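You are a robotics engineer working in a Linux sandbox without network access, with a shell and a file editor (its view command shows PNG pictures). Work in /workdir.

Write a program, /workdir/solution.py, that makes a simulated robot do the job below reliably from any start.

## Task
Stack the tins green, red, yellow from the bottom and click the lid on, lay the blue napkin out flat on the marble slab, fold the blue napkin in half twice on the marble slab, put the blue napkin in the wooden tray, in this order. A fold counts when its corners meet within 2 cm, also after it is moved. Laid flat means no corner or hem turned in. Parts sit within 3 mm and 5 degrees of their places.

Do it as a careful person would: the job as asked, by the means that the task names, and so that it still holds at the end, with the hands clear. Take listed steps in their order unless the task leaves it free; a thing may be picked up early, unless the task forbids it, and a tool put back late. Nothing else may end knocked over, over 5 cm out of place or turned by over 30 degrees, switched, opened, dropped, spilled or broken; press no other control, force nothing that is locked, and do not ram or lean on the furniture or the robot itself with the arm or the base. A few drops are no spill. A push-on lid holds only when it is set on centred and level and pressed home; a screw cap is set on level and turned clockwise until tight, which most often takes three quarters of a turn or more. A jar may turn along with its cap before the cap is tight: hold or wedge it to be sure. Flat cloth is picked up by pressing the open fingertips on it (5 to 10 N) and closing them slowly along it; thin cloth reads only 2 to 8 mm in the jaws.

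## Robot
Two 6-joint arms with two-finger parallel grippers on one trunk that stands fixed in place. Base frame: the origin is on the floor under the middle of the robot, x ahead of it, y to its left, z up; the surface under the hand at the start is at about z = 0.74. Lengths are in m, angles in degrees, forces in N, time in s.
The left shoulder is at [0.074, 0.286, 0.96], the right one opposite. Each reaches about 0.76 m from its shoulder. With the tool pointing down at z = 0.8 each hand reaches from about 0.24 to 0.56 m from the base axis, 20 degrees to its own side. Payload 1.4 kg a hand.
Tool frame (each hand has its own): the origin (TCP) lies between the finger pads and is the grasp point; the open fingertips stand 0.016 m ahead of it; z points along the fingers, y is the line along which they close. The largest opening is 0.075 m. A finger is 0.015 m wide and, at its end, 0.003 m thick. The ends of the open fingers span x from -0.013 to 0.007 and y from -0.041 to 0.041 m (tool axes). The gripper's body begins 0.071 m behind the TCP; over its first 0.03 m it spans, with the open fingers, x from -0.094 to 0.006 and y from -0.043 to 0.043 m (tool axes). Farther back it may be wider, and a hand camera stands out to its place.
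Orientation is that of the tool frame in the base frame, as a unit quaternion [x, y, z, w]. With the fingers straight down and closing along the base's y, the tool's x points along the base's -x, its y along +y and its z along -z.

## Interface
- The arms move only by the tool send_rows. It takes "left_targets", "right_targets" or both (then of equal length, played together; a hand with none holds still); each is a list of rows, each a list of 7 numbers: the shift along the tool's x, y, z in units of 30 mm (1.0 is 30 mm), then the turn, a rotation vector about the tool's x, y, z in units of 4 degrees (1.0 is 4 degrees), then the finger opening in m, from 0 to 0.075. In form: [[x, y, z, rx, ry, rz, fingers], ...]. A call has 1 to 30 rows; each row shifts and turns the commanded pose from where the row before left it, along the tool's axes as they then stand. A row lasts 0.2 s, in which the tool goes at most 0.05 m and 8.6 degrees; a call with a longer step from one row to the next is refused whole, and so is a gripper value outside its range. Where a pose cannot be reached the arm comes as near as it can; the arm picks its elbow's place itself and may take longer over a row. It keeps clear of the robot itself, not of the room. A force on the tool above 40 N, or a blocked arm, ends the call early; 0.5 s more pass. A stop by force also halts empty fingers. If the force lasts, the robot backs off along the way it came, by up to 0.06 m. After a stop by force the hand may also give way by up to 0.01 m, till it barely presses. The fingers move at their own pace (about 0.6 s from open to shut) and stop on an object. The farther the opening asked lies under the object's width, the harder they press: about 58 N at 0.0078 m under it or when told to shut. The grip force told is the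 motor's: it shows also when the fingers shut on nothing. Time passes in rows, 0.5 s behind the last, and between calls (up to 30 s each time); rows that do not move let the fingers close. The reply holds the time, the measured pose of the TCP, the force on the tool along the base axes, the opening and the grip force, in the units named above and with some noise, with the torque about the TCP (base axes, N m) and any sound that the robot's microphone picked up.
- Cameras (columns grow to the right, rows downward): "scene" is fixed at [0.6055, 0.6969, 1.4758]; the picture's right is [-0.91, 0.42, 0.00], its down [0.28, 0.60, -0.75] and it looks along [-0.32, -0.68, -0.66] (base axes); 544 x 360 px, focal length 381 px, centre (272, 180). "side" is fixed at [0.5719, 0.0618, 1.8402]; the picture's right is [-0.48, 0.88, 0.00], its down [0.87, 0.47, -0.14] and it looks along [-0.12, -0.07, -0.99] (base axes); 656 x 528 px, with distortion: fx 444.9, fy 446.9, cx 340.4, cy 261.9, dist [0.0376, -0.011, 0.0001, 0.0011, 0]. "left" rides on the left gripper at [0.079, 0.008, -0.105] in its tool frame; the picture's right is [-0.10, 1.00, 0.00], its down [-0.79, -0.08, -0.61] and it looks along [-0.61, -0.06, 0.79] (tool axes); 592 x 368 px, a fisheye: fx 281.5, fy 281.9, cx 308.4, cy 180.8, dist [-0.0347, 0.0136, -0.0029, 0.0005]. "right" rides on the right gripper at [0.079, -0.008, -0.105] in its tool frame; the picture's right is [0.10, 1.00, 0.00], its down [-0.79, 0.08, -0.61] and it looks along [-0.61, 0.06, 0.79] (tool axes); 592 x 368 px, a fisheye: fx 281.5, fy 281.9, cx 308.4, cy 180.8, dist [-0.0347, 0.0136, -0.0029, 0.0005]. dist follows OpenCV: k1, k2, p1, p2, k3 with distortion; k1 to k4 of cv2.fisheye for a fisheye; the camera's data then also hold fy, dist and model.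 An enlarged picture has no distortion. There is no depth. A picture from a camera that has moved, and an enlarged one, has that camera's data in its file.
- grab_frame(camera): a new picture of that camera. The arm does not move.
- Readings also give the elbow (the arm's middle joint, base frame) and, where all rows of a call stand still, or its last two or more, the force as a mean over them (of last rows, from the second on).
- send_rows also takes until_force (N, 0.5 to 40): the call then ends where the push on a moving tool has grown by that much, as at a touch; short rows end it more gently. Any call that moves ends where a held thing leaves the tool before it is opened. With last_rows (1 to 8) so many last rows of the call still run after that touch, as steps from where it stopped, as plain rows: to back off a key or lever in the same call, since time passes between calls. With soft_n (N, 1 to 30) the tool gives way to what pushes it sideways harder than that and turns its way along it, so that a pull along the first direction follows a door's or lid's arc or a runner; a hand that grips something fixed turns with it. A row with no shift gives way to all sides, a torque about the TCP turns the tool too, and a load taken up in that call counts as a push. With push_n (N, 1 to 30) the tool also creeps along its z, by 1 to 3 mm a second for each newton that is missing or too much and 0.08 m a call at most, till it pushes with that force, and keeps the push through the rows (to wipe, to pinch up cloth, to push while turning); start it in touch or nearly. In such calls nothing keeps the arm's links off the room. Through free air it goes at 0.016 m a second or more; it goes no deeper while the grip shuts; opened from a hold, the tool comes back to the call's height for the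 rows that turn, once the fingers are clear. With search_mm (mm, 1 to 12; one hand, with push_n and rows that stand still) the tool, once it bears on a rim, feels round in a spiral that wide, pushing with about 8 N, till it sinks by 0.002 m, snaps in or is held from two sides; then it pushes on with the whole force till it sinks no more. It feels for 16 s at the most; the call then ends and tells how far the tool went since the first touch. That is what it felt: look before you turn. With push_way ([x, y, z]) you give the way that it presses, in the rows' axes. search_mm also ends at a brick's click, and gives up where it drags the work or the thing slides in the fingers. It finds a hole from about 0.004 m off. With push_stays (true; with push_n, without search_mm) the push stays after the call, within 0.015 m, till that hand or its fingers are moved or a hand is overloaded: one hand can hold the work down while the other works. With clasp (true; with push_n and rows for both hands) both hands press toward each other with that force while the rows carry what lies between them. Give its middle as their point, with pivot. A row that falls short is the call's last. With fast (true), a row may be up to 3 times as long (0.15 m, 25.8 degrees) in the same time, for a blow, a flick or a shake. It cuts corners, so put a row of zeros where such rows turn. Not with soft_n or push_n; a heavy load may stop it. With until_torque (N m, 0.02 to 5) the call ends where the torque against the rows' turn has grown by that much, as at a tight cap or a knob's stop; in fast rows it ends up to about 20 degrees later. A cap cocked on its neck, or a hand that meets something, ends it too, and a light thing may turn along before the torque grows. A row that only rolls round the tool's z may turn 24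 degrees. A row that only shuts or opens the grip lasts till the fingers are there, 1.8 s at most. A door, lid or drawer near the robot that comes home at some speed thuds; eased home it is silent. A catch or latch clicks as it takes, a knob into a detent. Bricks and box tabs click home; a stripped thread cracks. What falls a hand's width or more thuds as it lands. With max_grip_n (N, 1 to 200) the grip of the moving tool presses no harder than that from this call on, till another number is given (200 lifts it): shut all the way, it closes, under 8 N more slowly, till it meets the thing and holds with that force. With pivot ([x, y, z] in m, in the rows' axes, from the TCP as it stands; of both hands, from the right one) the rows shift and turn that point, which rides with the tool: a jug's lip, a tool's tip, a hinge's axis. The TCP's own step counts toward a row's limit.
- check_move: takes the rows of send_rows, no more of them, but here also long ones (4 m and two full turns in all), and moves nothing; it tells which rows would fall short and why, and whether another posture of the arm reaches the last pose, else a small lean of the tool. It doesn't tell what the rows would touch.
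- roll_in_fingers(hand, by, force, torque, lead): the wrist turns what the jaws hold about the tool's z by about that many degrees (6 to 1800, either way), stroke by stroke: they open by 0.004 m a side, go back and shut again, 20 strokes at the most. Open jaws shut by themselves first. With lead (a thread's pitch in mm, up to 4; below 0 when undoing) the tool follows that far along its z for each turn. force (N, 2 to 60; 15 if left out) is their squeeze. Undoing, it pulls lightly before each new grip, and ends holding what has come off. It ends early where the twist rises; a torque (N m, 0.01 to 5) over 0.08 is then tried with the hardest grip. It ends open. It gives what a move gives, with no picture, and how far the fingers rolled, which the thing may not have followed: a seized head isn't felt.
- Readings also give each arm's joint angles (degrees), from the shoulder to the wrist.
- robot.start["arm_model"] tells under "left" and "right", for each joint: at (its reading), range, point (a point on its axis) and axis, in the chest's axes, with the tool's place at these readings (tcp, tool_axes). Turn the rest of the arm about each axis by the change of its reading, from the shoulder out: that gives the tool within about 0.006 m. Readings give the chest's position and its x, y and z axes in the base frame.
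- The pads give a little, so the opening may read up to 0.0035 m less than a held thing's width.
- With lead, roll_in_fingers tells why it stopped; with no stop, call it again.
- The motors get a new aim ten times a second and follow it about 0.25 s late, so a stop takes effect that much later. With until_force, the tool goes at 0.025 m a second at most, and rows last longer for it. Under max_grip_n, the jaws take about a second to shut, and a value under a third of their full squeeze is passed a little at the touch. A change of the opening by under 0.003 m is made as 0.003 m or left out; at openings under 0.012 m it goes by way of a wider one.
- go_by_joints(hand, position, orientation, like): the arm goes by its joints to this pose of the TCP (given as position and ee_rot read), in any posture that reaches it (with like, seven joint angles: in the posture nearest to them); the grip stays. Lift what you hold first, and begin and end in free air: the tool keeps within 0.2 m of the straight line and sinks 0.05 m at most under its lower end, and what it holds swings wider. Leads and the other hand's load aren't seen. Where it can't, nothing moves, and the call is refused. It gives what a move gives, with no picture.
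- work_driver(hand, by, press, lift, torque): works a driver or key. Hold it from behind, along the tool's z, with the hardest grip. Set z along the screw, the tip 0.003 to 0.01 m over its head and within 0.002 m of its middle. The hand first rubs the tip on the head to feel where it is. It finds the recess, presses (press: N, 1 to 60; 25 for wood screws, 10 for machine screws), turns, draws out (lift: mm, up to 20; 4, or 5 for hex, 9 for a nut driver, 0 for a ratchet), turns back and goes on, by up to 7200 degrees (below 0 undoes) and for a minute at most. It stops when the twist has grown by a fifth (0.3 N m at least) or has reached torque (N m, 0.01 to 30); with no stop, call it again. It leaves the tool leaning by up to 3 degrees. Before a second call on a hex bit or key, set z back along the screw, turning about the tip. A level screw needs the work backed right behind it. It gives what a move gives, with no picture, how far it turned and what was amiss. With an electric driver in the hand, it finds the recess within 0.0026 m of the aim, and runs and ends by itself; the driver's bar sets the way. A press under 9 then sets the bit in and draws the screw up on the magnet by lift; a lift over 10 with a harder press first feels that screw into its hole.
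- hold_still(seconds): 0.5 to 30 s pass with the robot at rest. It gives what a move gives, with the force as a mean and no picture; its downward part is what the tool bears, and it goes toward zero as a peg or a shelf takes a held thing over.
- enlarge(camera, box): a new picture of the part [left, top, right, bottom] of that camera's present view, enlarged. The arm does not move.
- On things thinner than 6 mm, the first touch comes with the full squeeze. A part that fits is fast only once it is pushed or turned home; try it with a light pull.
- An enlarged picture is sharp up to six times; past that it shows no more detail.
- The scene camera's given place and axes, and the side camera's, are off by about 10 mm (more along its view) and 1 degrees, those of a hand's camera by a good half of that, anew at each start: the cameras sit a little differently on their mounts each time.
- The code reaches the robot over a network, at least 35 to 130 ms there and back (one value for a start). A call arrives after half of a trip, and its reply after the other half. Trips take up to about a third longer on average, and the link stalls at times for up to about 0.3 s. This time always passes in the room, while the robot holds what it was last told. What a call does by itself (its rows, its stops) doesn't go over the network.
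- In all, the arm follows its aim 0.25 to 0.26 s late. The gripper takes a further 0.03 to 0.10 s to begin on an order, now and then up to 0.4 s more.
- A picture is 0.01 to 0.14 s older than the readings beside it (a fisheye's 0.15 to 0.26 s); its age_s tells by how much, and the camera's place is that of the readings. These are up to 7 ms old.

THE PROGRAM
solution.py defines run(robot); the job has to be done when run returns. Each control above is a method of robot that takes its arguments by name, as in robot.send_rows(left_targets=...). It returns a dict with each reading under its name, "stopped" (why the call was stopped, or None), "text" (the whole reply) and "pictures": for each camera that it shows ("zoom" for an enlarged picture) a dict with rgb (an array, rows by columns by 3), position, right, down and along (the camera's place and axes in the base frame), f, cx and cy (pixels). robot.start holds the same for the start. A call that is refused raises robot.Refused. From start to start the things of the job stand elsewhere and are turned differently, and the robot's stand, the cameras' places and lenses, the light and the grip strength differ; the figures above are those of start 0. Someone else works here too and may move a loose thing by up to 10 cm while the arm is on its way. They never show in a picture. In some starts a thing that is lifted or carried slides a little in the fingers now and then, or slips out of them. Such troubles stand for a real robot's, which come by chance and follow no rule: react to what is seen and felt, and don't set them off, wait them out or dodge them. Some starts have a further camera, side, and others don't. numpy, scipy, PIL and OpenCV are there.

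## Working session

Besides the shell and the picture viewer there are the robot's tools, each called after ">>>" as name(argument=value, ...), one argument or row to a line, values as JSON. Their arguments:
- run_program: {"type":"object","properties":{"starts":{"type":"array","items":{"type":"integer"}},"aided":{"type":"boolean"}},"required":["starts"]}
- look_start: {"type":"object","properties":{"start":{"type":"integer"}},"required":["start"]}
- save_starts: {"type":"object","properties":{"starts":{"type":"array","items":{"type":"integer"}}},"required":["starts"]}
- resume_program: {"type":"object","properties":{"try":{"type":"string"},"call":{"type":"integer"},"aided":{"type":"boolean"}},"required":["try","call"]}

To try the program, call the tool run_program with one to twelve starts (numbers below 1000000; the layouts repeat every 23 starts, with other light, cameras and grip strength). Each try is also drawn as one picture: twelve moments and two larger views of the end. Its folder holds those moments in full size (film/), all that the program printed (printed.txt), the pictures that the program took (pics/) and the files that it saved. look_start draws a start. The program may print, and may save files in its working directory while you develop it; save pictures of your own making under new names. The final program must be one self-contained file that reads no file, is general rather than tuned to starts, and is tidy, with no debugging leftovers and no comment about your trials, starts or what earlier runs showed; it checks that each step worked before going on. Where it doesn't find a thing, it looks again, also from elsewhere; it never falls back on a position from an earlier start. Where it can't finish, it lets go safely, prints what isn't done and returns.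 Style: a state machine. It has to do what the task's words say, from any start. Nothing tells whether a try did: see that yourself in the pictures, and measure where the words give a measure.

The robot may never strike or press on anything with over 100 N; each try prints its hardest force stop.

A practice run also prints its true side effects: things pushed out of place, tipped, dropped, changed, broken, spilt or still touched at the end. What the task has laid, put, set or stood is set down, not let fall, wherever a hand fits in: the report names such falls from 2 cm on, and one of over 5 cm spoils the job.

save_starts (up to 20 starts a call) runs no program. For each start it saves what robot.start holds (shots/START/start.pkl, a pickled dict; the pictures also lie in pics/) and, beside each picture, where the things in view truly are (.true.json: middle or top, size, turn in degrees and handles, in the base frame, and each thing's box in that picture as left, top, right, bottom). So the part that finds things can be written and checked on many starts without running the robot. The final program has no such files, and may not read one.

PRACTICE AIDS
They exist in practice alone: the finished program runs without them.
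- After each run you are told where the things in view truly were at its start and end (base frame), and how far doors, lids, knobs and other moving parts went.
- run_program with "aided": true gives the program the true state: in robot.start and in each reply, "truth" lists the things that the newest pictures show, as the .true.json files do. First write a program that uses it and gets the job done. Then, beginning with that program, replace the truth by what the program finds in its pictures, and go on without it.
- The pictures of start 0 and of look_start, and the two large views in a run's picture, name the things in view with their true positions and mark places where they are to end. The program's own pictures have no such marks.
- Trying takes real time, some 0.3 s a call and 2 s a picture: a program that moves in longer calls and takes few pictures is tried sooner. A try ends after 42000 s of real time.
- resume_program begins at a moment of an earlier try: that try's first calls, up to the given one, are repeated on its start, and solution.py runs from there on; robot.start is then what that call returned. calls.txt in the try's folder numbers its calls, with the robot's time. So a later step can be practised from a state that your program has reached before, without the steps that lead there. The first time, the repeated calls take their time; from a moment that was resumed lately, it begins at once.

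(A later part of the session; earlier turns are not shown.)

```bash
cd /workdir; wc -l src/*.py; cat src/a_geometry.py; cat src/e_cloth.py
```

```text
   243 src/a_geometry.py
   180 src/b1_view.py
   117 src/b2_tiffin.py
   140 src/b3_napkin.py
   451 src/c_rig.py
   269 src/d_tiffin.py
   223 src/e_cloth.py
   344 src/e_napkin.py
   123 src/f_job.py
  2090 total
"""Stacks and closes a tiffin, then spreads a napkin, folds it twice and puts it in the tray.

Everything is measured with the hand cameras. The marble slab serves as the target against
which the arms are calibrated, and as the reference in every later picture.
"""
import collections
import contextlib
import functools
import itertools
from dataclasses import dataclass

import cv2
import numpy as np
from scipy import ndimage
from scipy.optimize import least_squares
from scipy.spatial.distance import cdist
from scipy.spatial.transform import Rotation

HANDS = ("left", "right")
AHEAD, LEFT, UP = np.eye(3)
FINGERS_DOWN = np.diag([-1.0, 1.0, -1.0])

TABLE_HEIGHT = 0.74
SLAB_SIDE, SLAB_THICKNESS = 0.37, 0.01
MARBLE_TINT = np.array([1.06, 1.0, 0.87])

# A tin is placed by the middle line of its bead, the lid by its outer edge.
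RIM_RADIUS, RIM_HEIGHT, BEAD_RADIUS = 0.0428, 0.0445, 0.00175
LID_RADIUS, LID_HEIGHT, KNOB_HEIGHT = 0.045, 0.0065, 0.0215
TIN_PITCH, LID_PITCH = 0.04, 0.002
SCAN_STEP = 0.00025

NAPKIN_SIDE, FOLD_TOLERANCE = 0.31, 0.013
TRAY_SIDE, TRAY_WALL, TRAY_FLOOR, TRAY_HEIGHT = 0.215, 0.005, 0.005, 0.022

JAW_OPEN = 0.075
TIP_AHEAD = 0.016
JOINT_STIFFNESS = np.array([75.0, 75.0, 75.0, 10.0, 10.0, 10.0])


class Setback(Exception):
    """A step did not work out; the job may look again and retry."""


# ---------------------------------------------------------------- geometry

def norm(v):
    return np.linalg.norm(v, axis=-1)


def unit(v):
    v = np.asarray(v, float)
    return v / np.maximum(norm(v), 1e-12)[..., None]


def turn(rotvec):
    rotvec = np.array(rotvec, float)
    return Rotation.from_rotvec(rotvec.reshape(-1, 3)).as_matrix().reshape(rotvec.shape + (3,))


def rotvec_of(matrix):
    return Rotation.from_matrix(matrix).as_rotvec()


def turn_onto(a, b):
    """The smallest rotation that takes direction a to direction b."""
    a, b = unit(a), unit(b)
    axis = np.cross(a, b)
    return turn(unit(axis) * np.arctan2(norm(axis), a @ b))


def pose(axes, origin):
    origin = np.asarray(origin, float)
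    result = np.zeros(np.broadcast_shapes(np.shape(axes)[:-2], origin.shape[:-1]) + (4, 4))
    result[..., :3, :3], result[..., :3, 3], result[..., 3, 3] = axes, origin, 1
    return result


def small_pose(six):
    return pose(turn(six[3:6]), six[:3])


def inverse(frame):
    back = np.swapaxes(frame[..., :3, :3], -1, -2)
    return pose(back, -(back @ frame[..., :3, 3:])[..., 0])


def apply(frame, points):
    """Points given in a frame, in its parent's axes; a stack of frames gives a stack of point lists."""
    origin = frame[:3, 3] if frame.ndim == 2 else frame[..., None, :3, 3]
    return np.asarray(points, float) @ np.swapaxes(frame[..., :3, :3], -1, -2) + origin


def shifted(frame, shift):
    return pose(frame[..., :3, :3], frame[..., :3, 3] + shift)


def blend(a, b, shares):
    shares = np.asarray(shares)[..., None]
    axes = a[:3, :3] @ turn(shares * rotvec_of(a[:3, :3].T @ b[:3, :3]))
    return pose(axes, a[:3, 3] + shares * (b[:3, 3] - a[:3, 3]))


def gap(a, b):
    """Distance (m) and angle (degrees) between two poses."""
    step = inverse(a) @ b
    return norm(step[..., :3, 3]), np.degrees(norm(rotvec_of(step[..., :3, :3])))


def at_height(xy, z):
    xy = np.asarray(xy, float)[..., :2]
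    return np.concatenate([xy, np.broadcast_to(z, xy.shape[:-1])[..., None]], axis=-1)


def level(v):
    return at_height(v, 0.0)


def heading(angle):
    return np.stack([np.cos(angle), np.sin(angle), np.zeros_like(angle, float)], axis=-1)


def bearing(v):
    return np.arctan2(v[..., 1], v[..., 0])


def wrap(angle, period=2 * np.pi):
    return (angle + period / 2) % period - period / 2


def yawed(angle):
    return turn(np.asarray(angle)[..., None] * UP)


def ring(centre, radius, count=12):
    return centre + radius * heading(np.arange(count) * 2 * np.pi / count)


def disc(centre, radius):
    return np.concatenate([ring(centre, radius), ring(centre, 0.6 * radius, 8), ring(centre, 0.25 * radius, 4)])


def combinations(*ranges):
    return [axis.ravel() for axis in np.meshgrid(*ranges, indexing="ij")]


def hand_pose(tip, yaw, tilt, towards=None):
    """Fingers down at tip, the camera facing yaw, then tilted to point towards a bearing (yaw if none)."""
    axis = np.cross(heading(yaw if towards is None else towards), UP)
    return pose(turn(axis * np.asarray(tilt)[..., None]) @ yawed(yaw) @ FINGERS_DOWN, tip)


@dataclass
class Square:
    """A level square, given by the middle of its top."""
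    centre: np.ndarray
    yaw: float
    side: float

    def outward(self, index):
        return heading(self.yaw + np.asarray(index) * np.pi / 2)

    def outline(self, per_side=1):
        sides, shares = combinations(np.arange(4), np.linspace(-1, 1, per_side, endpoint=False))
        return self.centre + self.side / 2 * (self.outward(sides) + shares[:, None] * self.outward(sides + 1))

    def beyond(self, points):
        """How far points lie outside of the square, seen from above."""
        return np.abs((points - self.centre) @ self.outward([0, 1]).T).max(-1) - self.side / 2


# ---------------------------------------------------------------- arm kinematics

class Chain:
    """One arm up to the point between its fingertips: a turret, three parallel hinges, a yaw and a roll."""

    def __init__(self, model, chest):
        used = [i for i, axis in enumerate(model["axis"]) if norm(axis) > 0.5]
        self.home = np.radians(model["at"])[used]
        self.limits = np.radians(model["range"])[used]
        self.points = apply(chest, model["point"])[used]
        self.axes = unit(np.array(model["axis"])[used] @ chest[:3, :3].T)
        tool_axes = turn(rotvec_of(np.array(model["tool_axes"]).T))
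        self.tool = chest @ pose(tool_axes, model["tcp"] + TIP_AHEAD * tool_axes[:, 2])
        self.foot = self.points[0]
        along = np.linalg.lstsq(np.c_[self.axes[4], -self.axes[5]], self.points[5] - self.points[4], rcond=None)[0]
        self.points[4] = self.points[5] = self.points[5] + along[1] * self.axes[5]
        self.wrist_in_tool = apply(inverse(self.tool), self.points[5])
        outward = unit(np.cross(self.axes[1], UP))
        outward *= np.sign(outward @ (self.points[3] - self.foot))
        flat = np.c_[(self.points - self.foot) @ outward, self.points[:, 2]]
        self.shoulder = flat[1]
        self.lengths = norm(np.diff(flat[1:5], axis=0))
        hinge, last_link = np.cross(outward, UP), unit(self.points[4] - self.points[3])
        natural = [UP, hinge, hinge, hinge, np.cross(last_link, hinge), self.tool[:3, 2]]
        self.signs = np.sign(np.sum(self.axes * natural, axis=1))
        self.zero = self.home - self.signs * self._natural_angles(self.tool)[0]

    def links(self, angles):
        """The motion of each link from its home place."""
        turns = turn(self.axes * (angles - self.home)[..., None])
        steps = pose(turns, self.points - (turns @ self.points[..., None])[..., 0])
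        return np.stack(list(itertools.accumulate(np.moveaxis(steps, -3, 0), np.matmul)), axis=-3)

    def forward(self, angles):
        return self.links(angles)[..., 5, :, :] @ self.tool

    def joints(self, angles):
        """A point on each joint's axis, and the axes."""
        links = self.links(angles)
        turns = links[..., :3, :3]
        return (turns @ self.points[..., None])[..., 0] + links[..., :3, 3], (turns @ self.axes[..., None])[..., 0]

    def torques(self, angles, point, force):
        """The joint torques that exert a force at a point of the hand."""
        points, axes = self.joints(angles)
        return np.sum(np.cross(point[..., None, :] - points, force) * axes, -1)

    def _natural_angles(self, tool):
        x_axis, z_axis = tool[..., :3, 0], tool[..., :3, 2]
        wrist = tool[..., :3, :3] @ self.wrist_in_tool + tool[..., :3, 3]
        swing = bearing(wrist - self.foot)
        outward = heading(swing)
        hinge = np.cross(outward, UP)
        pitch = np.arctan2(z_axis[..., 2], np.sum(z_axis * outward, -1))
        yaw = np.arcsin(np.clip(np.sum(z_axis * hinge, -1), -1, 1))
        yaw_axis = unit(np.cross(z_axis, hinge))
        roll = np.arctan2(np.sum(np.cross(yaw_axis, x_axis) * z_axis, -1), np.sum(yaw_axis * x_axis, -1))
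        upper, fore, last = self.lengths
        reach = norm((wrist - self.foot)[..., :2]) - last * np.cos(pitch) - self.shoulder[0]
        rise = wrist[..., 2] - last * np.sin(pitch) - self.shoulder[1]
        cosine = (reach ** 2 + rise ** 2 - upper ** 2 - fore ** 2) / (2 * upper * fore)
        bend = -np.arccos(np.clip(cosine, -1, 1))
        lift = np.arctan2(rise, reach) - np.arctan2(fore * np.sin(bend), upper + fore * np.cos(bend))
        return np.stack([swing, lift, bend, wrap(pitch - lift - bend), yaw, roll], -1), cosine

    def solve(self, tool):
        """Joint angles for tool poses, and the degrees left to the nearest limit or to a straight elbow."""
        natural, cosine = self._natural_angles(tool)
        angles = self.zero + self.signs * natural
        room = np.minimum(angles - self.limits[:, 0], self.limits[:, 1] - angles).min(-1)
        elbow_room = -natural[..., 2] - np.radians(12) - 3 * np.maximum(cosine - 1, 0)
        return angles, np.degrees(np.minimum(room, elbow_room))


# ---------------------------------------------------------------- handling cloth

@dataclass
class Bite:
    """A pinch at the cloth's edge: the point on the edge, the direction into the cloth, and how much that direction matters."""
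    edge: np.ndarray
    inward: np.ndarray
    keenness: float = 3.0
    depth: float = 0.028
    dip: float = np.radians(2)
    later: callable = lambda poses, yaws: 0

    @classmethod
    def astride(cls, point, across, width, keenness=30.0):
        """A pinch with both fingertips on the cloth, which raises a ridge through a point."""
        return cls(point - (width / 2 - 0.01) * across, across, keenness, width - 0.01, 0.0)

    @property
    def width(self):
        return self.depth + 0.01

    @property
    def advance(self):
        """How the hand moves as it shuts, so that the cloth behind an edge stays where it is."""
        return (0.65 * self.width if self.dip else 0) * self.inward

    @property
    def middle(self):
        return self.edge + (self.depth - self.width / 2) * self.inward


def drape(start, end, curve=1.25):
    """Points from a high start to a low end along which hanging cloth is laid out without slack."""
    heights = np.linspace(1, 0, 7)[:, None]
    return end + level(start - end) * heights ** curve + (start - end) * UP * heights


class ClothHands:
    """Pinching cloth up, carrying it and letting it go, with one hand or both."""

    def __init__(self, rig):
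        self.rig = rig
        self.holders, self.misses = [], 0

    # ------------------------------------------------------------ planning

    def pinch_options(self, arm, bite, other_balls):
        """The cheapest hand poses for a bite, the outer fingertip a little the lower, and their costs."""
        rolls, tilts = np.radians(combinations(np.arange(-112.5, 113, 7.5), np.arange(-42, 46, 6)))
        yaws = arm.outward(bite.middle) + rolls + wrap(bearing(bite.inward) - arm.outward(bite.middle), np.radians(7.5))
        fingertips = bite.middle + np.array([-1, 1])[:, None, None] * bite.width / 2 * heading(yaws + np.pi / 2)
        surfaces = self.rig.on_surface(np.concatenate([fingertips + offset for offset in ring(0, 0.012, 4)]))[..., 2]
        lowest_edge = np.clip(0.05 * tilts, -0.008, 0.006)[:, None] * AHEAD
        poses = hand_pose(at_height(fingertips.mean(0), surfaces.max(0)), yaws, tilts) @ pose(np.eye(3), -lowest_edge)
        poses[:, :3, :3] = turn(bite.dip * np.cross(bite.inward, UP)) @ poses[:, :3, :3]
        askew = wrap(yaws + np.pi / 2 - bearing(bite.inward), np.pi)
        costs = (sum(self.rig.strain(arm, shifted(poses, lift * UP), 0.04, other_balls=other_balls) for lift in (0, 0.035))
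                 + bite.keenness * askew ** 2 + bite.later(poses, yaws) + tilts ** 2 + 0.02 * rolls ** 2 + 200 * np.ptp(surfaces, axis=0))
        cheapest = np.argsort(costs)[:100]
        return poses[cheapest], costs[cheapest]

    def plan_pinches(self, bites):
        """A pose for each hand's bite, and their cost."""
        other_balls = NO_ARM if len(bites) == 2 else None
        poses, costs = zip(*(self.pinch_options(arm, bite, other_balls) for arm, bite in bites.items()))
        total = costs[0]
        if len(bites) == 2:
            first, second = (arm.balls(arm.solve(options)[0], 0.04) for arm, options in zip(bites, poses))
            apart = arms_apart(first[:, None], second)
            total = costs[0][:, None] + costs[1] + np.where(apart > 0.012, np.maximum(1 - apart / 0.04, 0), np.inf)
        picks = np.unravel_index(total.argmin(), total.shape)
        return {arm: options[pick] for arm, options, pick in zip(bites, poses, picks)}, total.min()

    @staticmethod
    def overturn(arm, goal, twist):
        """The cost of pinching so that the wrist is overturned once it has made a twist on its way to a goal."""
        return lambda poses, yaws: 3 * np.maximum(np.abs(yaws + twist - arm.outward(goal)) - 1.85, 0) ** 2

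    def stiff_carry(self, arm, way, turned):
        """The cost of pinching so that the hand, once turned, cannot keep its attitude along a way."""
        return lambda poses, yaws: 3 * np.minimum(self.rig.strain(arm, pose(turned @ poses[:, :3, :3], way[:, None]), 0.025, (), NO_ARM), 2).mean(0)

    def nearest_route(self, arm, start, wishes, other_balls):
        """Hand poses at the wished places; where reach and room demand it they lean about the held edge, or else wring it."""
        steps = np.array([-75, -58, -42, -28, -16, -7, 0, 7, 16, 28, 42, 58, 75])
        rolls, slants, leans = np.radians(combinations(steps[1:-1], steps, np.arange(-78, 79, 13)))
        closing = wishes[:, None, :3, 1]
        turns = yawed(rolls) @ turn(leans[:, None] * unit(np.cross(UP, closing))) @ turn(slants[:, None] * closing)
        options = pose(turns @ wishes[:, None, :3, :3], wishes[:, None, :3, 3])
        late = 8 * np.linspace(0, 1, len(wishes))[:, None] ** 8
        costs = (0.5 + late) * leans ** 2 + (5 + late) * (rolls ** 2 + slants ** 2) + 100 * (arm.chain.solve(options)[1] < 0)
        kept = np.arange(len(wishes))[:, None], np.argsort(costs)[:, :600]
        costs = costs[kept] + 3 * self.rig.strain(arm, options[kept], 0.025, other_balls=other_balls)
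        return self.rig.cheapest_route(arm, options[kept], costs, start)

    def plan_carry(self, starts, ways, twist=0.0, lean=0.0):
        """Routes through each hand's points, and their cost; the hands turn by twist and end leaning into the last leg."""
        ways = {arm: np.array([starts[arm][:3, 3], *way]) for arm, way in ways.items()}
        legs = np.diff(list(ways.values()), axis=1)
        counts = np.ceil(norm(legs).max(0) / 0.044).astype(int)
        shares = np.linspace(0, 1, counts.sum() + 1)[1:]
        lean_axis = np.cross(UP, unit(level(legs[:, -1].sum(0))))
        turns = turn(lean * shares[:, None] ** 2 * lean_axis) @ yawed(twist * np.minimum(2 * shares, 1))
        wishes = {arm: pose(turns @ starts[arm][:3, :3],
                            np.concatenate([np.linspace(a, b, n + 1)[1:] for a, b, n in zip(way, way[1:], counts)]))
                  for arm, way in ways.items()}
        plans = []
        for order in itertools.permutations(ways):
            routes, total, balls = {}, 0.0, None if len(ways) == 1 else NO_ARM
            for arm in order:
                routes[arm], cost = self.nearest_route(arm, starts[arm], wishes[arm], balls)
                total, balls = total + cost, arm.balls(arm.solve(routes[arm])[0], 0.025)[:, None]
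            plans.append((routes, total / len(shares)))
        return min(plans, key=lambda plan: plan[1])

    # ------------------------------------------------------------ doing

    @staticmethod
    def holds_cloth(arm):
        return 0.0008 < arm.opening < 0.02

    def check_hold(self, arms):
        if not all(map(self.holds_cloth, arms)):
            raise Setback("the napkin slipped from the fingers")

    def pinch(self, bites):
        """Presses each hand's fingertips on the cloth and shuts them slowly; after a miss they press harder."""
        rig = self.rig
        if len(bites) == 2:
            for arm in bites:
                rig.rest(arm)
        poses, cost = self.plan_pinches(bites)
        if np.isinf(cost):
            raise Setback("the napkin cannot be pinched there")
        for arm, target in poses.items():
            rig.travel(arm, shifted(target, 0.035 * UP - 0.025 * target[:3, 2]), bites[arm].width)
        over = {arm: shifted(target, 0.007 * UP) for arm, target in poses.items()}
        rig.follow({arm: [shifted(target, 0.025 * UP), target] for arm, target in over.items()}, 0.015)
        rig.settle(over, 0.0012, 3)
        self.holders += bites
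        rig.press({arm: -(6 + 2 * (self.misses % 3)) * UP for arm in bites}, 2, 0.006)
        shut = np.r_[np.linspace(0, 0.65, 7)[1:], 1]
        try:
            rig.send({arm: arm.shifted_aims(shut[:, None] * bite.advance) for arm, bite in bites.items()},
                     {arm: (1 - shut) * bite.width for arm, bite in bites.items()})
        except Setback:
            rig.set_jaws(dict.fromkeys(bites, 0.0))
        self.misses = 0 if all(map(self.holds_cloth, bites)) else self.misses + 1
        if self.misses:
            self.release(bites)
            raise Setback("the cloth did not come up between the fingers")

    def carry(self, ways, twist=0.0, lean=0.0, pace=0.03):
        """Takes the holding hands through their points, pausing at the top."""
        routes, cost = self.plan_carry({arm: arm.pose for arm in ways}, ways, twist, lean)
        if np.isinf(cost):
            raise Setback("no free way for the napkin")
        heights = np.mean(list(routes.values()), axis=0)[:, 2, 3]
        stops = sorted({0, 1 + heights.argmax(), len(heights)})
        for first, last in zip(stops, stops[1:]):
            self.rig.follow({arm: route[first:last] for arm, route in routes.items()}, pace)
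            self.check_hold(ways)

    def release(self, arms):
        """Opens the jaws and draws the fingers out backwards."""
        rig, arms = self.rig, list(arms)
        self.holders = [arm for arm in self.holders if arm not in arms]
        rig.set_jaws(dict.fromkeys(arms, 0.025))
        self.withdraw(arms)

    def withdraw(self, arms):
        steps = np.array([[0.012, 0], [0.024, 0], [0.035, 0.002], [0.04, 0.015], [0.04, 0.035]])
        self.rig.follow({arm: self.nearest_route(arm, arm.pose, shifted(arm.pose, steps @ [-arm.pose[:3, 2], UP]), None)[0]
                         for arm in arms}, 0.014)

    def release_ahead(self, landings, onward):
        """Opens the jaws with the rear fingers at these poses, so that a hem that was turned over unrolls, and lifts them."""
        rig, openings, tracks = self.rig, np.array([0, 0, 0.016, 0.032, 0.048]), {}
        self.holders = []
        for arm, landing in landings.items():
            ahead = landing[:3, 1] * np.sign(landing[:3, 1] @ onward)
            tracks[arm] = arm.solve(shifted(landing, openings[:, None] / 2 * ahead))[0] + arm.aim - arm.angles
        rig.send(tracks, dict.fromkeys(landings, openings))
        self.withdraw(landings)

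    def plan_slide(self, arm, start, goal, twist, facing, leads):
        """The cost of sliding cloth with an arm, that arm, and its hand's poses."""
        rig, best_lead = self.rig, leads[0]
        yaws, tilts, leads = combinations(facing + np.radians(np.arange(0, 360, 15)), np.radians(np.arange(-40, 41, 10)), leads)
        shares = np.linspace(0, 1, int(max(norm(goal - start) / 0.014, abs(twist) / 0.08)) + 4)[:, None]
        chords = shares * np.sinc(shares * twist / 2 / np.pi) / np.sinc(twist / 2 / np.pi)
        middles = start + chords[..., None] * (yawed((shares - 1) * twist / 2) @ (goal - start))
        tips = middles + leads[:, None] * heading(facing + shares * twist)
        poses = hand_pose(at_height(tips, rig.slab.centre[2] + 0.006), yaws + shares * twist, tilts)
        stations = poses[np.linspace(0, len(poses) - 1, 5).astype(int)]
        costs = (sum(rig.strain(arm, shifted(stations, lift * UP), JAW_OPEN, (), NO_ARM).sum(0) for lift in (0, 0.035))
                 + 2 * wrap(yaws - facing, np.pi) ** 2 + tilts ** 2 + 30 * np.abs(leads - best_lead)
                 + 300 * np.maximum(rig.slab.beyond(tips).max(0) + 0.015, 0))
        return costs.min(), arm, poses[:, costs.argmin()]

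    def slide(self, start, goal, twist, facing, leads):
        """Moves flat cloth like a sheet, its middle from start to goal, under open fingertips that face a bearing.

        They press at one of the leads ahead of its middle, the first if they can.
        """
        rig = self.rig
        cost, arm, poses = min((self.plan_slide(arm, start, goal, twist, facing, leads) for arm in rig.arms), key=lambda plan: plan[0])
        if np.isinf(cost):
            raise Setback("the napkin cannot be slid there")
        rig.rest(rig.other(arm))
        rig.travel(arm, shifted(poses[0], 0.035 * UP))
        rig.go(arm, poses[0], 0.015)
        rig.settle({arm: poses[0]}, 0.0015, 2)
        rig.press({arm: -6 * UP}, 3)
        angles, touched = arm.solve(poses)[0], arm.tip
        track = angles + arm.chain.torques(angles, poses[:, :3, 3], -6 * UP) / JOINT_STIFFNESS
        rig.send({arm: track[1:] - track[0] + arm.aim})
        lag = level(poses[-1, :3, 3] - poses[0, :3, 3] + touched - arm.tip)
        rig.swing({arm: arm.aim + arm.solve(shifted(poses[-1], lag))[0] - angles[-1]}, 0.012)
        rig.swing({arm: arm.solve(shifted(arm.pose, 0.002 * UP))[0]}, 0.015)
        rig.go(arm, shifted(poses[-1], 0.035 * UP), 0.015)
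```

```bash
cd /workdir; cat src/e_napkin.py | head -420
```

```text
# How far from its corners a hem is pinched for a fold, and its way onto the hem beneath: how far beyond that, and how high.
FOLD_INSET = 0.02
FOLD_ARCH = np.array([[-0.218, 0.075], [-0.148, 0.105], [-0.09, 0.075], [-0.042, 0.032], [-0.029, 0.013]])


def within_reach(middle, sides, reach):
    """Draws a point between the hands towards the robot till neither hand is farther than reach from its arm's foot."""
    limits = [arm.chain.foot[0] + np.sqrt(reach ** 2 - (middle + side - arm.chain.foot)[1] ** 2) for arm, side in sides.items()]
    return np.r_[min(middle[0], *limits), middle[1:]]


class Napkin:
    """The napkin: how it lies, and how it is spread, folded and put away."""

    def __init__(self, rig):
        self.rig, self.hands = rig, ClothHands(rig)
        self.cloth, self.tray = None, None
        self.swatches, self.crease = [], None

    @property
    def bench(self):
        """The near middle of the place, in reach of both arms, where the napkin is spread."""
        x, y, z = self.rig.slab.centre
        return np.array([max(x - 0.13, 0.29), y - 0.12, z])

    @property
    def home(self):
        """Where the middle of the flat napkin belongs: on the slab, its near hem not too close to be pinched."""
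        x, y, z = self.rig.slab.centre
        return np.array([max(x, min(x + 0.022, 0.39)), y, z])

    def lane(self):
        """Where the middle of the lengthwise strip belongs: where the two hands, close together, fold it most easily."""
        strip = np.array([[-2, -1, 0], [2, -1, 0], [2, 1, 0], [-2, 1, 0]]) * NAPKIN_SIDE / 4
        return min((self.home + aside * LEFT for aside in (-0.07, -0.035, 0.0, 0.035)),
                   key=lambda middle: self.plan_fold(middle + strip)[0])

    # ------------------------------------------------------------ looking

    def ground(self, centre, reach):
        plan = Plan(centre, reach, 0.001)
        plan.points = self.rig.on_surface(plan.points)
        return plan

    def observe(self, centre, radius=0.21):
        """Looks with a free hand till all of the napkin has been seen, but for the end that the right hand may hold."""
        rig, holders, views = self.rig, self.hands.holders, []
        arm = rig.left if holders else rig.nearer(centre)
        if not holders:
            rig.rest(rig.other(arm))
        hidden = disc(centre, radius)
        while len(hidden) > 3 and len(views) < 4:
            views.append(rig.go_look(arm, rig.on_surface(np.r_[hidden, ring(centre, radius)])))
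            for top, width in (post for name, post in rig.posts.items() if name == "lid"):
                views[-1].cover(np.r_[ring(top, width + 0.004), ring(rig.on_surface(top), width + 0.004)])
            self.cloth = Cloth(self.ground(centre, 0.3), views)
            centre, hidden = self.cloth.centre, self.cloth.hidden
            if holders:
                hidden = hidden[hidden[:, 1] > self.cloth.outline[:, 1].max() - 0.15]

    def search(self):
        """Finds the napkin where it was last seen, or else round the slab."""
        slab = self.rig.slab.centre
        zones = [slab + [0.1, -0.32, 0], slab, self.bench + 0.2 * AHEAD, slab + [0.1, 0.3, 0], slab + [0, -0.55, 0]]
        for zone in zones if self.cloth is None else [self.cloth.centre, *zones]:
            with contextlib.suppress(Setback):
                return self.observe(zone)
        raise Setback("the napkin is nowhere in sight")

    def locate_tray(self):
        """Finds the tray where it was last seen, or else round the slab."""
        rig = self.rig
        zones = [rig.slab.centre + [x, y, 0] for x, y in ((0.1, 0.32), (0.2, 0.3), (0, 0.36), (0.1, -0.32))]
        for zone in zones if self.tray is None else [self.tray.centre, *zones]:
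            zone = at_height(zone, rig.table + TRAY_HEIGHT)
            for _ in range(2):
                view = rig.go_look(rig.nearer(zone), disc(zone, 0.19))
                score, tray = find_tray(view, zone)
                if score > 0.55 and view.shows(tray.outline(4)).mean() > 0.8:
                    self.tray = tray
                    return
                zone = tray.centre if score > 0.3 else zone
        raise Setback("the wooden tray is not in sight")

    def shows_near_hem(self):
        right, left = self.cloth.near_hem()
        return 0.26 < norm(left - right) < 0.335 and self.cloth.share > 0.45

    def has_shape(self, depth, width, slack):
        """Whether the napkin is a rectangle of these measures, with all of its corners out."""
        corners = self.cloth.corners
        sides = np.roll(corners, -1, 0) - corners
        border = (corners + np.linspace(0, 1, 12)[:, None, None] * sides).reshape(-1, 3)
        return np.abs(norm(sides) - [depth, width] * 2).max() < slack and self.cloth.gaps(border).max() < slack

    def is_nearly_flat(self):
        return self.cloth.share > 0.85 and self.has_shape(NAPKIN_SIDE, NAPKIN_SIDE, 0.07)

    def is_flat(self):
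        return self.has_shape(0.307, 0.307, 0.011) and self.cloth.share > 0.995

    def is_on_slab(self):
        return self.rig.slab.beyond(self.cloth.outline).max() < 0.003

    def is_halved(self):
        return self.has_shape(0.154, 0.311, 0.025) or self.has_shape(0.311, 0.154, 0.025)

    def lies_lengthwise(self):
        return abs(self.turn_to(-self.rig.slab.outward(1))) < 0.5

    def lies_ready(self, place):
        """Whether the napkin lies on the slab and near enough to a place to be folded."""
        ahead, aside, _ = self.cloth.corners.mean(0) - place
        return self.is_on_slab() and -0.012 < ahead < 0.025 and abs(aside) < 0.025 and abs(self.skew()) < 0.13

    def is_quartered(self):
        return self.has_shape(0.154, 0.154, 0.025)

    def is_in_tray(self):
        return self.tray is not None and self.tray.beyond(self.cloth.outline).max() < 0

    # ------------------------------------------------------------ spreading

    def best_bite(self, arm, costs, keenness):
        """The bite at the point of the outline where these costs and those of the pinch are least."""
        cloth = self.cloth
        costs = costs + 30 * np.maximum(arm.distance(cloth.outline) - 0.6, 0)
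        options = [(costs[i], Bite(cloth.outline[i], cloth.inward[i], keenness)) for i in np.argsort(costs)[:45:3]]
        return min(options, key=lambda option: option[0] + self.hands.plan_pinches({arm: option[1]})[1])[1]

    def corner_bite(self, arm):
        """A bite on a hem beside what looks most like a free corner."""
        cloth = self.cloth
        merits = 3 * cloth.cornerness + 8 * norm(cloth.outline - cloth.centre)
        tips = merits == ndimage.maximum_filter1d(merits, 21, mode="wrap")
        costs = (50 * np.abs(cdist(cloth.outline, cloth.outline[tips]) - 0.03) - merits[tips]).min(1)
        return self.best_bite(arm, costs - cloth.hemness, 0.7)

    def fetch(self):
        """Brings the napkin into the right arm's reach."""
        arm = self.rig.left
        self.rig.rest(self.rig.right)
        self.hands.pinch({arm: self.corner_bite(arm)})
        self.hands.carry({arm: [arm.tip + 0.15 * UP, self.rig.slab.centre + 0.36 * UP, self.bench + [0.08, 0, 0.04]]})
        self.hands.release([arm])

    def draw_out(self):
        """Lets the napkin hang from the right hand and drags it out to the right, so that a corner trails."""
        rig, arm, slab = self.rig, self.rig.right, self.rig.slab.centre
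        start = np.array([self.bench[0] + 0.08, slab[1] + (0.1 if slab[1] < 0.09 else -0.1), slab[2] + 0.42])
        end = rig.on_surface(start - 0.55 * LEFT) + 0.03 * UP
        rig.rest(rig.left)
        self.hands.pinch({arm: self.corner_bite(arm)})
        self.hands.carry({arm: [arm.tip + 0.15 * UP, at_height((arm.tip + start) / 2, start[2] - 0.01), *drape(start, end)]})
        self.observe(end + 0.31 * LEFT, 0.15)

    def stretch(self):
        """Takes a hem well up from the trailing corner with the left hand and lays the napkin away, folded askew."""
        rig, cloth = self.rig, self.cloth
        spokes = norm(cloth.outline - cloth.outline[norm(cloth.outline - rig.right.tip).argmax()])
        self.hands.pinch({rig.left: self.best_bite(rig.left, 25 * np.abs(spokes - 0.13) - 1.5 * cloth.hemness, 1.0)})
        span = norm(rig.left.tip - rig.right.tip) + 0.02
        sides = {rig.left: span / 2 * LEFT, rig.right: -span / 2 * LEFT}
        end = within_reach(self.bench + 0.28 * AHEAD + 0.04 * UP, sides, 0.7)
        way = drape(self.bench + 0.27 * UP, end)
        self.hands.carry({arm: [arm.tip + 0.12 * UP, *way + side] for arm, side in sides.items()})
        self.hands.release(sides)
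        self.observe(end + [-0.1, 0.04, 0], 0.23)

    def put_down(self):
        """Lowers whatever the hands still hold onto the bench and lets go."""
        hands = self.hands
        hands.holders = [arm for arm in hands.holders if hands.holds_cloth(arm)]
        if hands.holders:
            try:
                middle = np.mean([arm.tip for arm in hands.holders], axis=0)
                if middle[2] > self.bench[2] + 0.07:
                    for arm in set(self.rig.arms) - set(hands.holders):
                        self.rig.rest(arm)
                    hands.carry({arm: [arm.tip - middle + self.bench + [0.12, 0, 0.04]] for arm in hands.holders})
            finally:
                hands.release(hands.holders)

    # ------------------------------------------------------------ laying flat and folding

    def take_near_hem(self, goal):
        """Pinches the near hem with both hands; returns their offsets from its middle once it runs across, and the twist to that."""
        rig = self.rig
        right, left = self.cloth.near_hem()
        along = unit(level(left - right))
        inward, twist = np.cross(along, UP), np.pi / 2 - bearing(along)
        plans = []
        for insets in itertools.product((0.038, 0.052, 0.066), repeat=2):
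            bites = {rig.left: Bite(left - insets[0] * along, inward), rig.right: Bite(right + insets[1] * along, inward)}
            sides = {arm: (bite.edge - (left + right) / 2) @ along * LEFT for arm, bite in bites.items()}
            for arm, side in sides.items():
                bites[arm].later = self.hands.overturn(arm, goal + side, twist)
            plans.append((self.hands.plan_pinches(bites)[1] + 20 * sum(insets), bites, sides))
        _, bites, sides = min(plans, key=lambda plan: plan[0])
        self.hands.pinch(bites)
        return sides, twist

    def lay_flat(self):
        """Lets the napkin hang by its near hem beyond the slab and draws it out towards the robot."""
        slab = self.rig.slab.centre
        end = self.home - (NAPKIN_SIDE / 2 - 0.03) * AHEAD + 0.028 * UP
        taut = (NAPKIN_SIDE + 0.015) / norm(np.subtract(*self.cloth.near_hem()))
        sides, twist = self.take_near_hem(end)
        top = within_reach(slab + 0.26 * AHEAD + 0.31 * UP, sides, 0.74)
        way = np.array([top, *drape(top - 0.05 * UP, end + 0.03 * AHEAD), end])
        self.hands.carry({arm: [arm.tip + 0.14 * UP, *way + taut * side] for arm, side in sides.items()}, twist, 0.9, 0.04)
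        self.hands.release(sides)
        self.observe(slab, 0.23)

    def skew(self):
        """The turn that would set the flat napkin square to the slab."""
        near_right, far_right, far_left, near_left = self.cloth.corners
        return wrap(self.rig.slab.yaw - bearing(far_right + far_left - near_right - near_left), np.pi / 2)

    def centre(self, place):
        """Slides the napkin to a place and squares it."""
        middle = self.cloth.corners.mean(0)
        self.hands.slide(middle, place, self.skew(), bearing(place - middle), [0.02, 0, 0.05, -0.05])
        self.observe(place, 0.23)

    def scrape(self):
        """Slides the side with the worst corner off the slab and back, so that the slab's edge turns out what is tucked under."""
        slab, corners = self.rig.slab.centre, self.cloth.corners
        gaps = self.cloth.gaps(corners)
        outward = np.sign((corners[gaps.argmax()] - slab)[0]) * AHEAD
        beyond = slab + min(0.065 + max(1.7 * gaps.max(), 0.04), 0.17) * outward
        self.hands.slide(corners.mean(0), beyond, self.skew(), bearing(outward), [0, 0.05, -0.05, 0.1, -0.1])
        self.hands.slide(beyond, self.home, 0.0, bearing(-outward), [0.1, 0.05, 0, -0.05, -0.1])
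        self.observe(slab, 0.23)

    def plan_fold(self, corners):
        """Cost, bites and routes to take the near hem over to the far one."""
        rig, hands = self.rig, self.hands
        near, far, legs = corners[[3, 0]], corners[[2, 1]], legs_of(corners)[:, 1]
        inward, onward = np.cross(legs[:2], UP)
        bites, ways = {}, {}
        for arm, start, end, inset in zip(rig.arms, near, far - 0.004 * onward, (-FOLD_INSET, FOLD_INSET)):
            bites[arm] = Bite(start + inset * legs[0], inward, 20.0)
            way = end + inset * legs[1] + np.r_[FOLD_ARCH, [[-0.005, 0.015]]] @ [onward, UP]
            ways[arm] = np.array([bites[arm].middle + 0.025 * inward + 0.035 * UP, *way])
            bites[arm].later = hands.stiff_carry(arm, way[[1, -1]], np.eye(3))
        poses, cost = hands.plan_pinches(bites)
        routes, strain = hands.plan_carry(poses, ways)
        return cost + 5 * strain, bites, {arm: route[:-1] for arm, route in routes.items()}

    def fold(self):
        """Lays the near hem on the far one; returns the far left and right corners.

        A pinched hem takes a set, so the hands do not linger.
        """
        rig, hands, corners = self.rig, self.hands, self.cloth.corners
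        onward = unit(np.cross(corners[2] - corners[1], UP))
        _, bites, routes = self.plan_fold(corners)
        hands.pinch(bites)
        rig.follow(routes, 0.045)
        hands.check_hold(routes)
        hands.release_ahead({arm: route[-1] for arm, route in routes.items()}, onward)
        self.crease = -onward
        far = corners[[2, 1]] - 0.004 * onward
        self.observe(far.mean(0) - 0.07 * onward, 0.04 + norm(far[0] - far[1]) / 2)
        return far

    def miss(self, swatch, corner, legs):
        """How far the corner of the top layer that a swatch shows lies from a corner beneath it."""
        found, fit = swatch.find(self.cloth.views, corner + 0.005 * UP, legs, 16, 0)
        return norm(level(found - corner)) if fit > 0.5 else np.inf

    def fold_once(self):
        """Doubles the napkin; returns by how much its corners miss each other."""
        corners = self.cloth.corners
        self.swatches = [Swatch(self.cloth.views, *corner) for corner in zip(corners, legs_of(corners))]
        left, right = self.fold()
        legs = legs_of(self.cloth.corners)
        return max(self.miss(self.swatches[3], left, legs[2]), self.miss(self.swatches[0], right, legs[1]))

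    def fold_twice(self):
        """Doubles the strip, whose open side is on the left; returns by how much the top corner misses the others."""
        left, _ = self.fold()
        return self.miss(self.swatches[2], left, legs_of(self.cloth.corners)[2, ::-1])

    # ------------------------------------------------------------ turning and putting away

    def turn_to(self, direction):
        """The turn that makes the last fold face a direction."""
        sides = np.roll(self.cloth.corners, -1, 0) - self.cloth.corners
        sides = sides - np.roll(sides, 2, 0)
        facings = unit(np.cross(sides[norm(sides) > 0.7 * norm(sides).max()], UP))
        self.crease = facings[np.argmax(facings @ self.crease)]
        return wrap(bearing(direction) - bearing(self.crease))

    def swivel(self, goal, twist, handle):
        """Turns the napkin by drawing a spot near its edge round the point about which it turns by itself."""
        middle, spoke = self.cloth.corners.mean(0), 0.085 * unit(handle)
        start = goal + spoke - yawed(twist) @ spoke
        if norm(start - middle) > 0.025:
            self.hands.slide(middle, start, 0.0, bearing(start - middle), [0.02, 0, 0.04, -0.04])
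            middle = start
        self.hands.slide(middle, goal, twist, bearing(handle), norm(handle) * np.array([1, 0.6, 0]))
        self.crease = yawed(twist) @ self.crease
        self.observe(goal, 0.1 + norm(handle))

    def turn_strip(self):
        """Turns the doubled napkin lengthwise, its fold to the right, so that both hands can fold it again."""
        twist = self.turn_to(-self.rig.slab.outward(1))
        goal = self.home - 0.07 * LEFT if twist > 1 else self.lane
        self.swivel(goal, twist, 0.115 * np.cross(self.crease, UP))

    @property
    def trayward(self):
        return max(self.tray.outward(np.arange(4)), key=lambda out: out @ (self.tray.centre - self.rig.slab.centre))

    def faces_tray(self):
        return abs(self.turn_to(self.trayward)) < 0.5

    def turn_packet(self):
        """Turns the packet's last fold towards the tray."""
        slab, twist = self.rig.slab.centre, self.turn_to(self.trayward)
        self.swivel(slab + [min(0.03, 0.47 - slab[0]), 0.04 * self.trayward[1], 0], twist, 0.042 * self.crease)

    def put_away(self):
        """Pinches the packet across its last fold and draws it over the rim, that fold first."""
        rig, tray = self.rig, self.tray
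        arm, corners, onward = rig.nearer(tray.centre), self.cloth.corners, self.trayward
        edge = max((corners + np.roll(corners, 1, 0)) / 2, key=lambda middle: middle @ onward)
        spoke = edge - corners.mean(0)
        twist = wrap(bearing(onward) - bearing(spoke))
        end = at_height(tray.centre + (norm(spoke) - 0.02) * onward, rig.table + TRAY_FLOOR + 0.01)
        way = end + np.array([[-0.26, 0.025], [-0.2, 0.045], [-0.14, 0.055], [-0.09, 0.05], [-0.045, 0.035], [0, 0]]) @ [onward, UP]
        way = way[(way - edge) @ onward >= min((end - edge) @ onward, 0)]
        bite = Bite.astride(edge - 0.022 * unit(spoke), unit(np.cross(UP, spoke)), 0.05)
        bite.later = self.hands.stiff_carry(arm, way, yawed(twist))
        rig.rest(rig.other(arm))
        self.hands.pinch({arm: bite})
        self.hands.carry({arm: [arm.tip + 0.02 * UP + 0.01 * onward, *way]}, twist, 0.0, 0.015)
        self.hands.release([arm])
        self.observe(tray.centre, 0.16)
```

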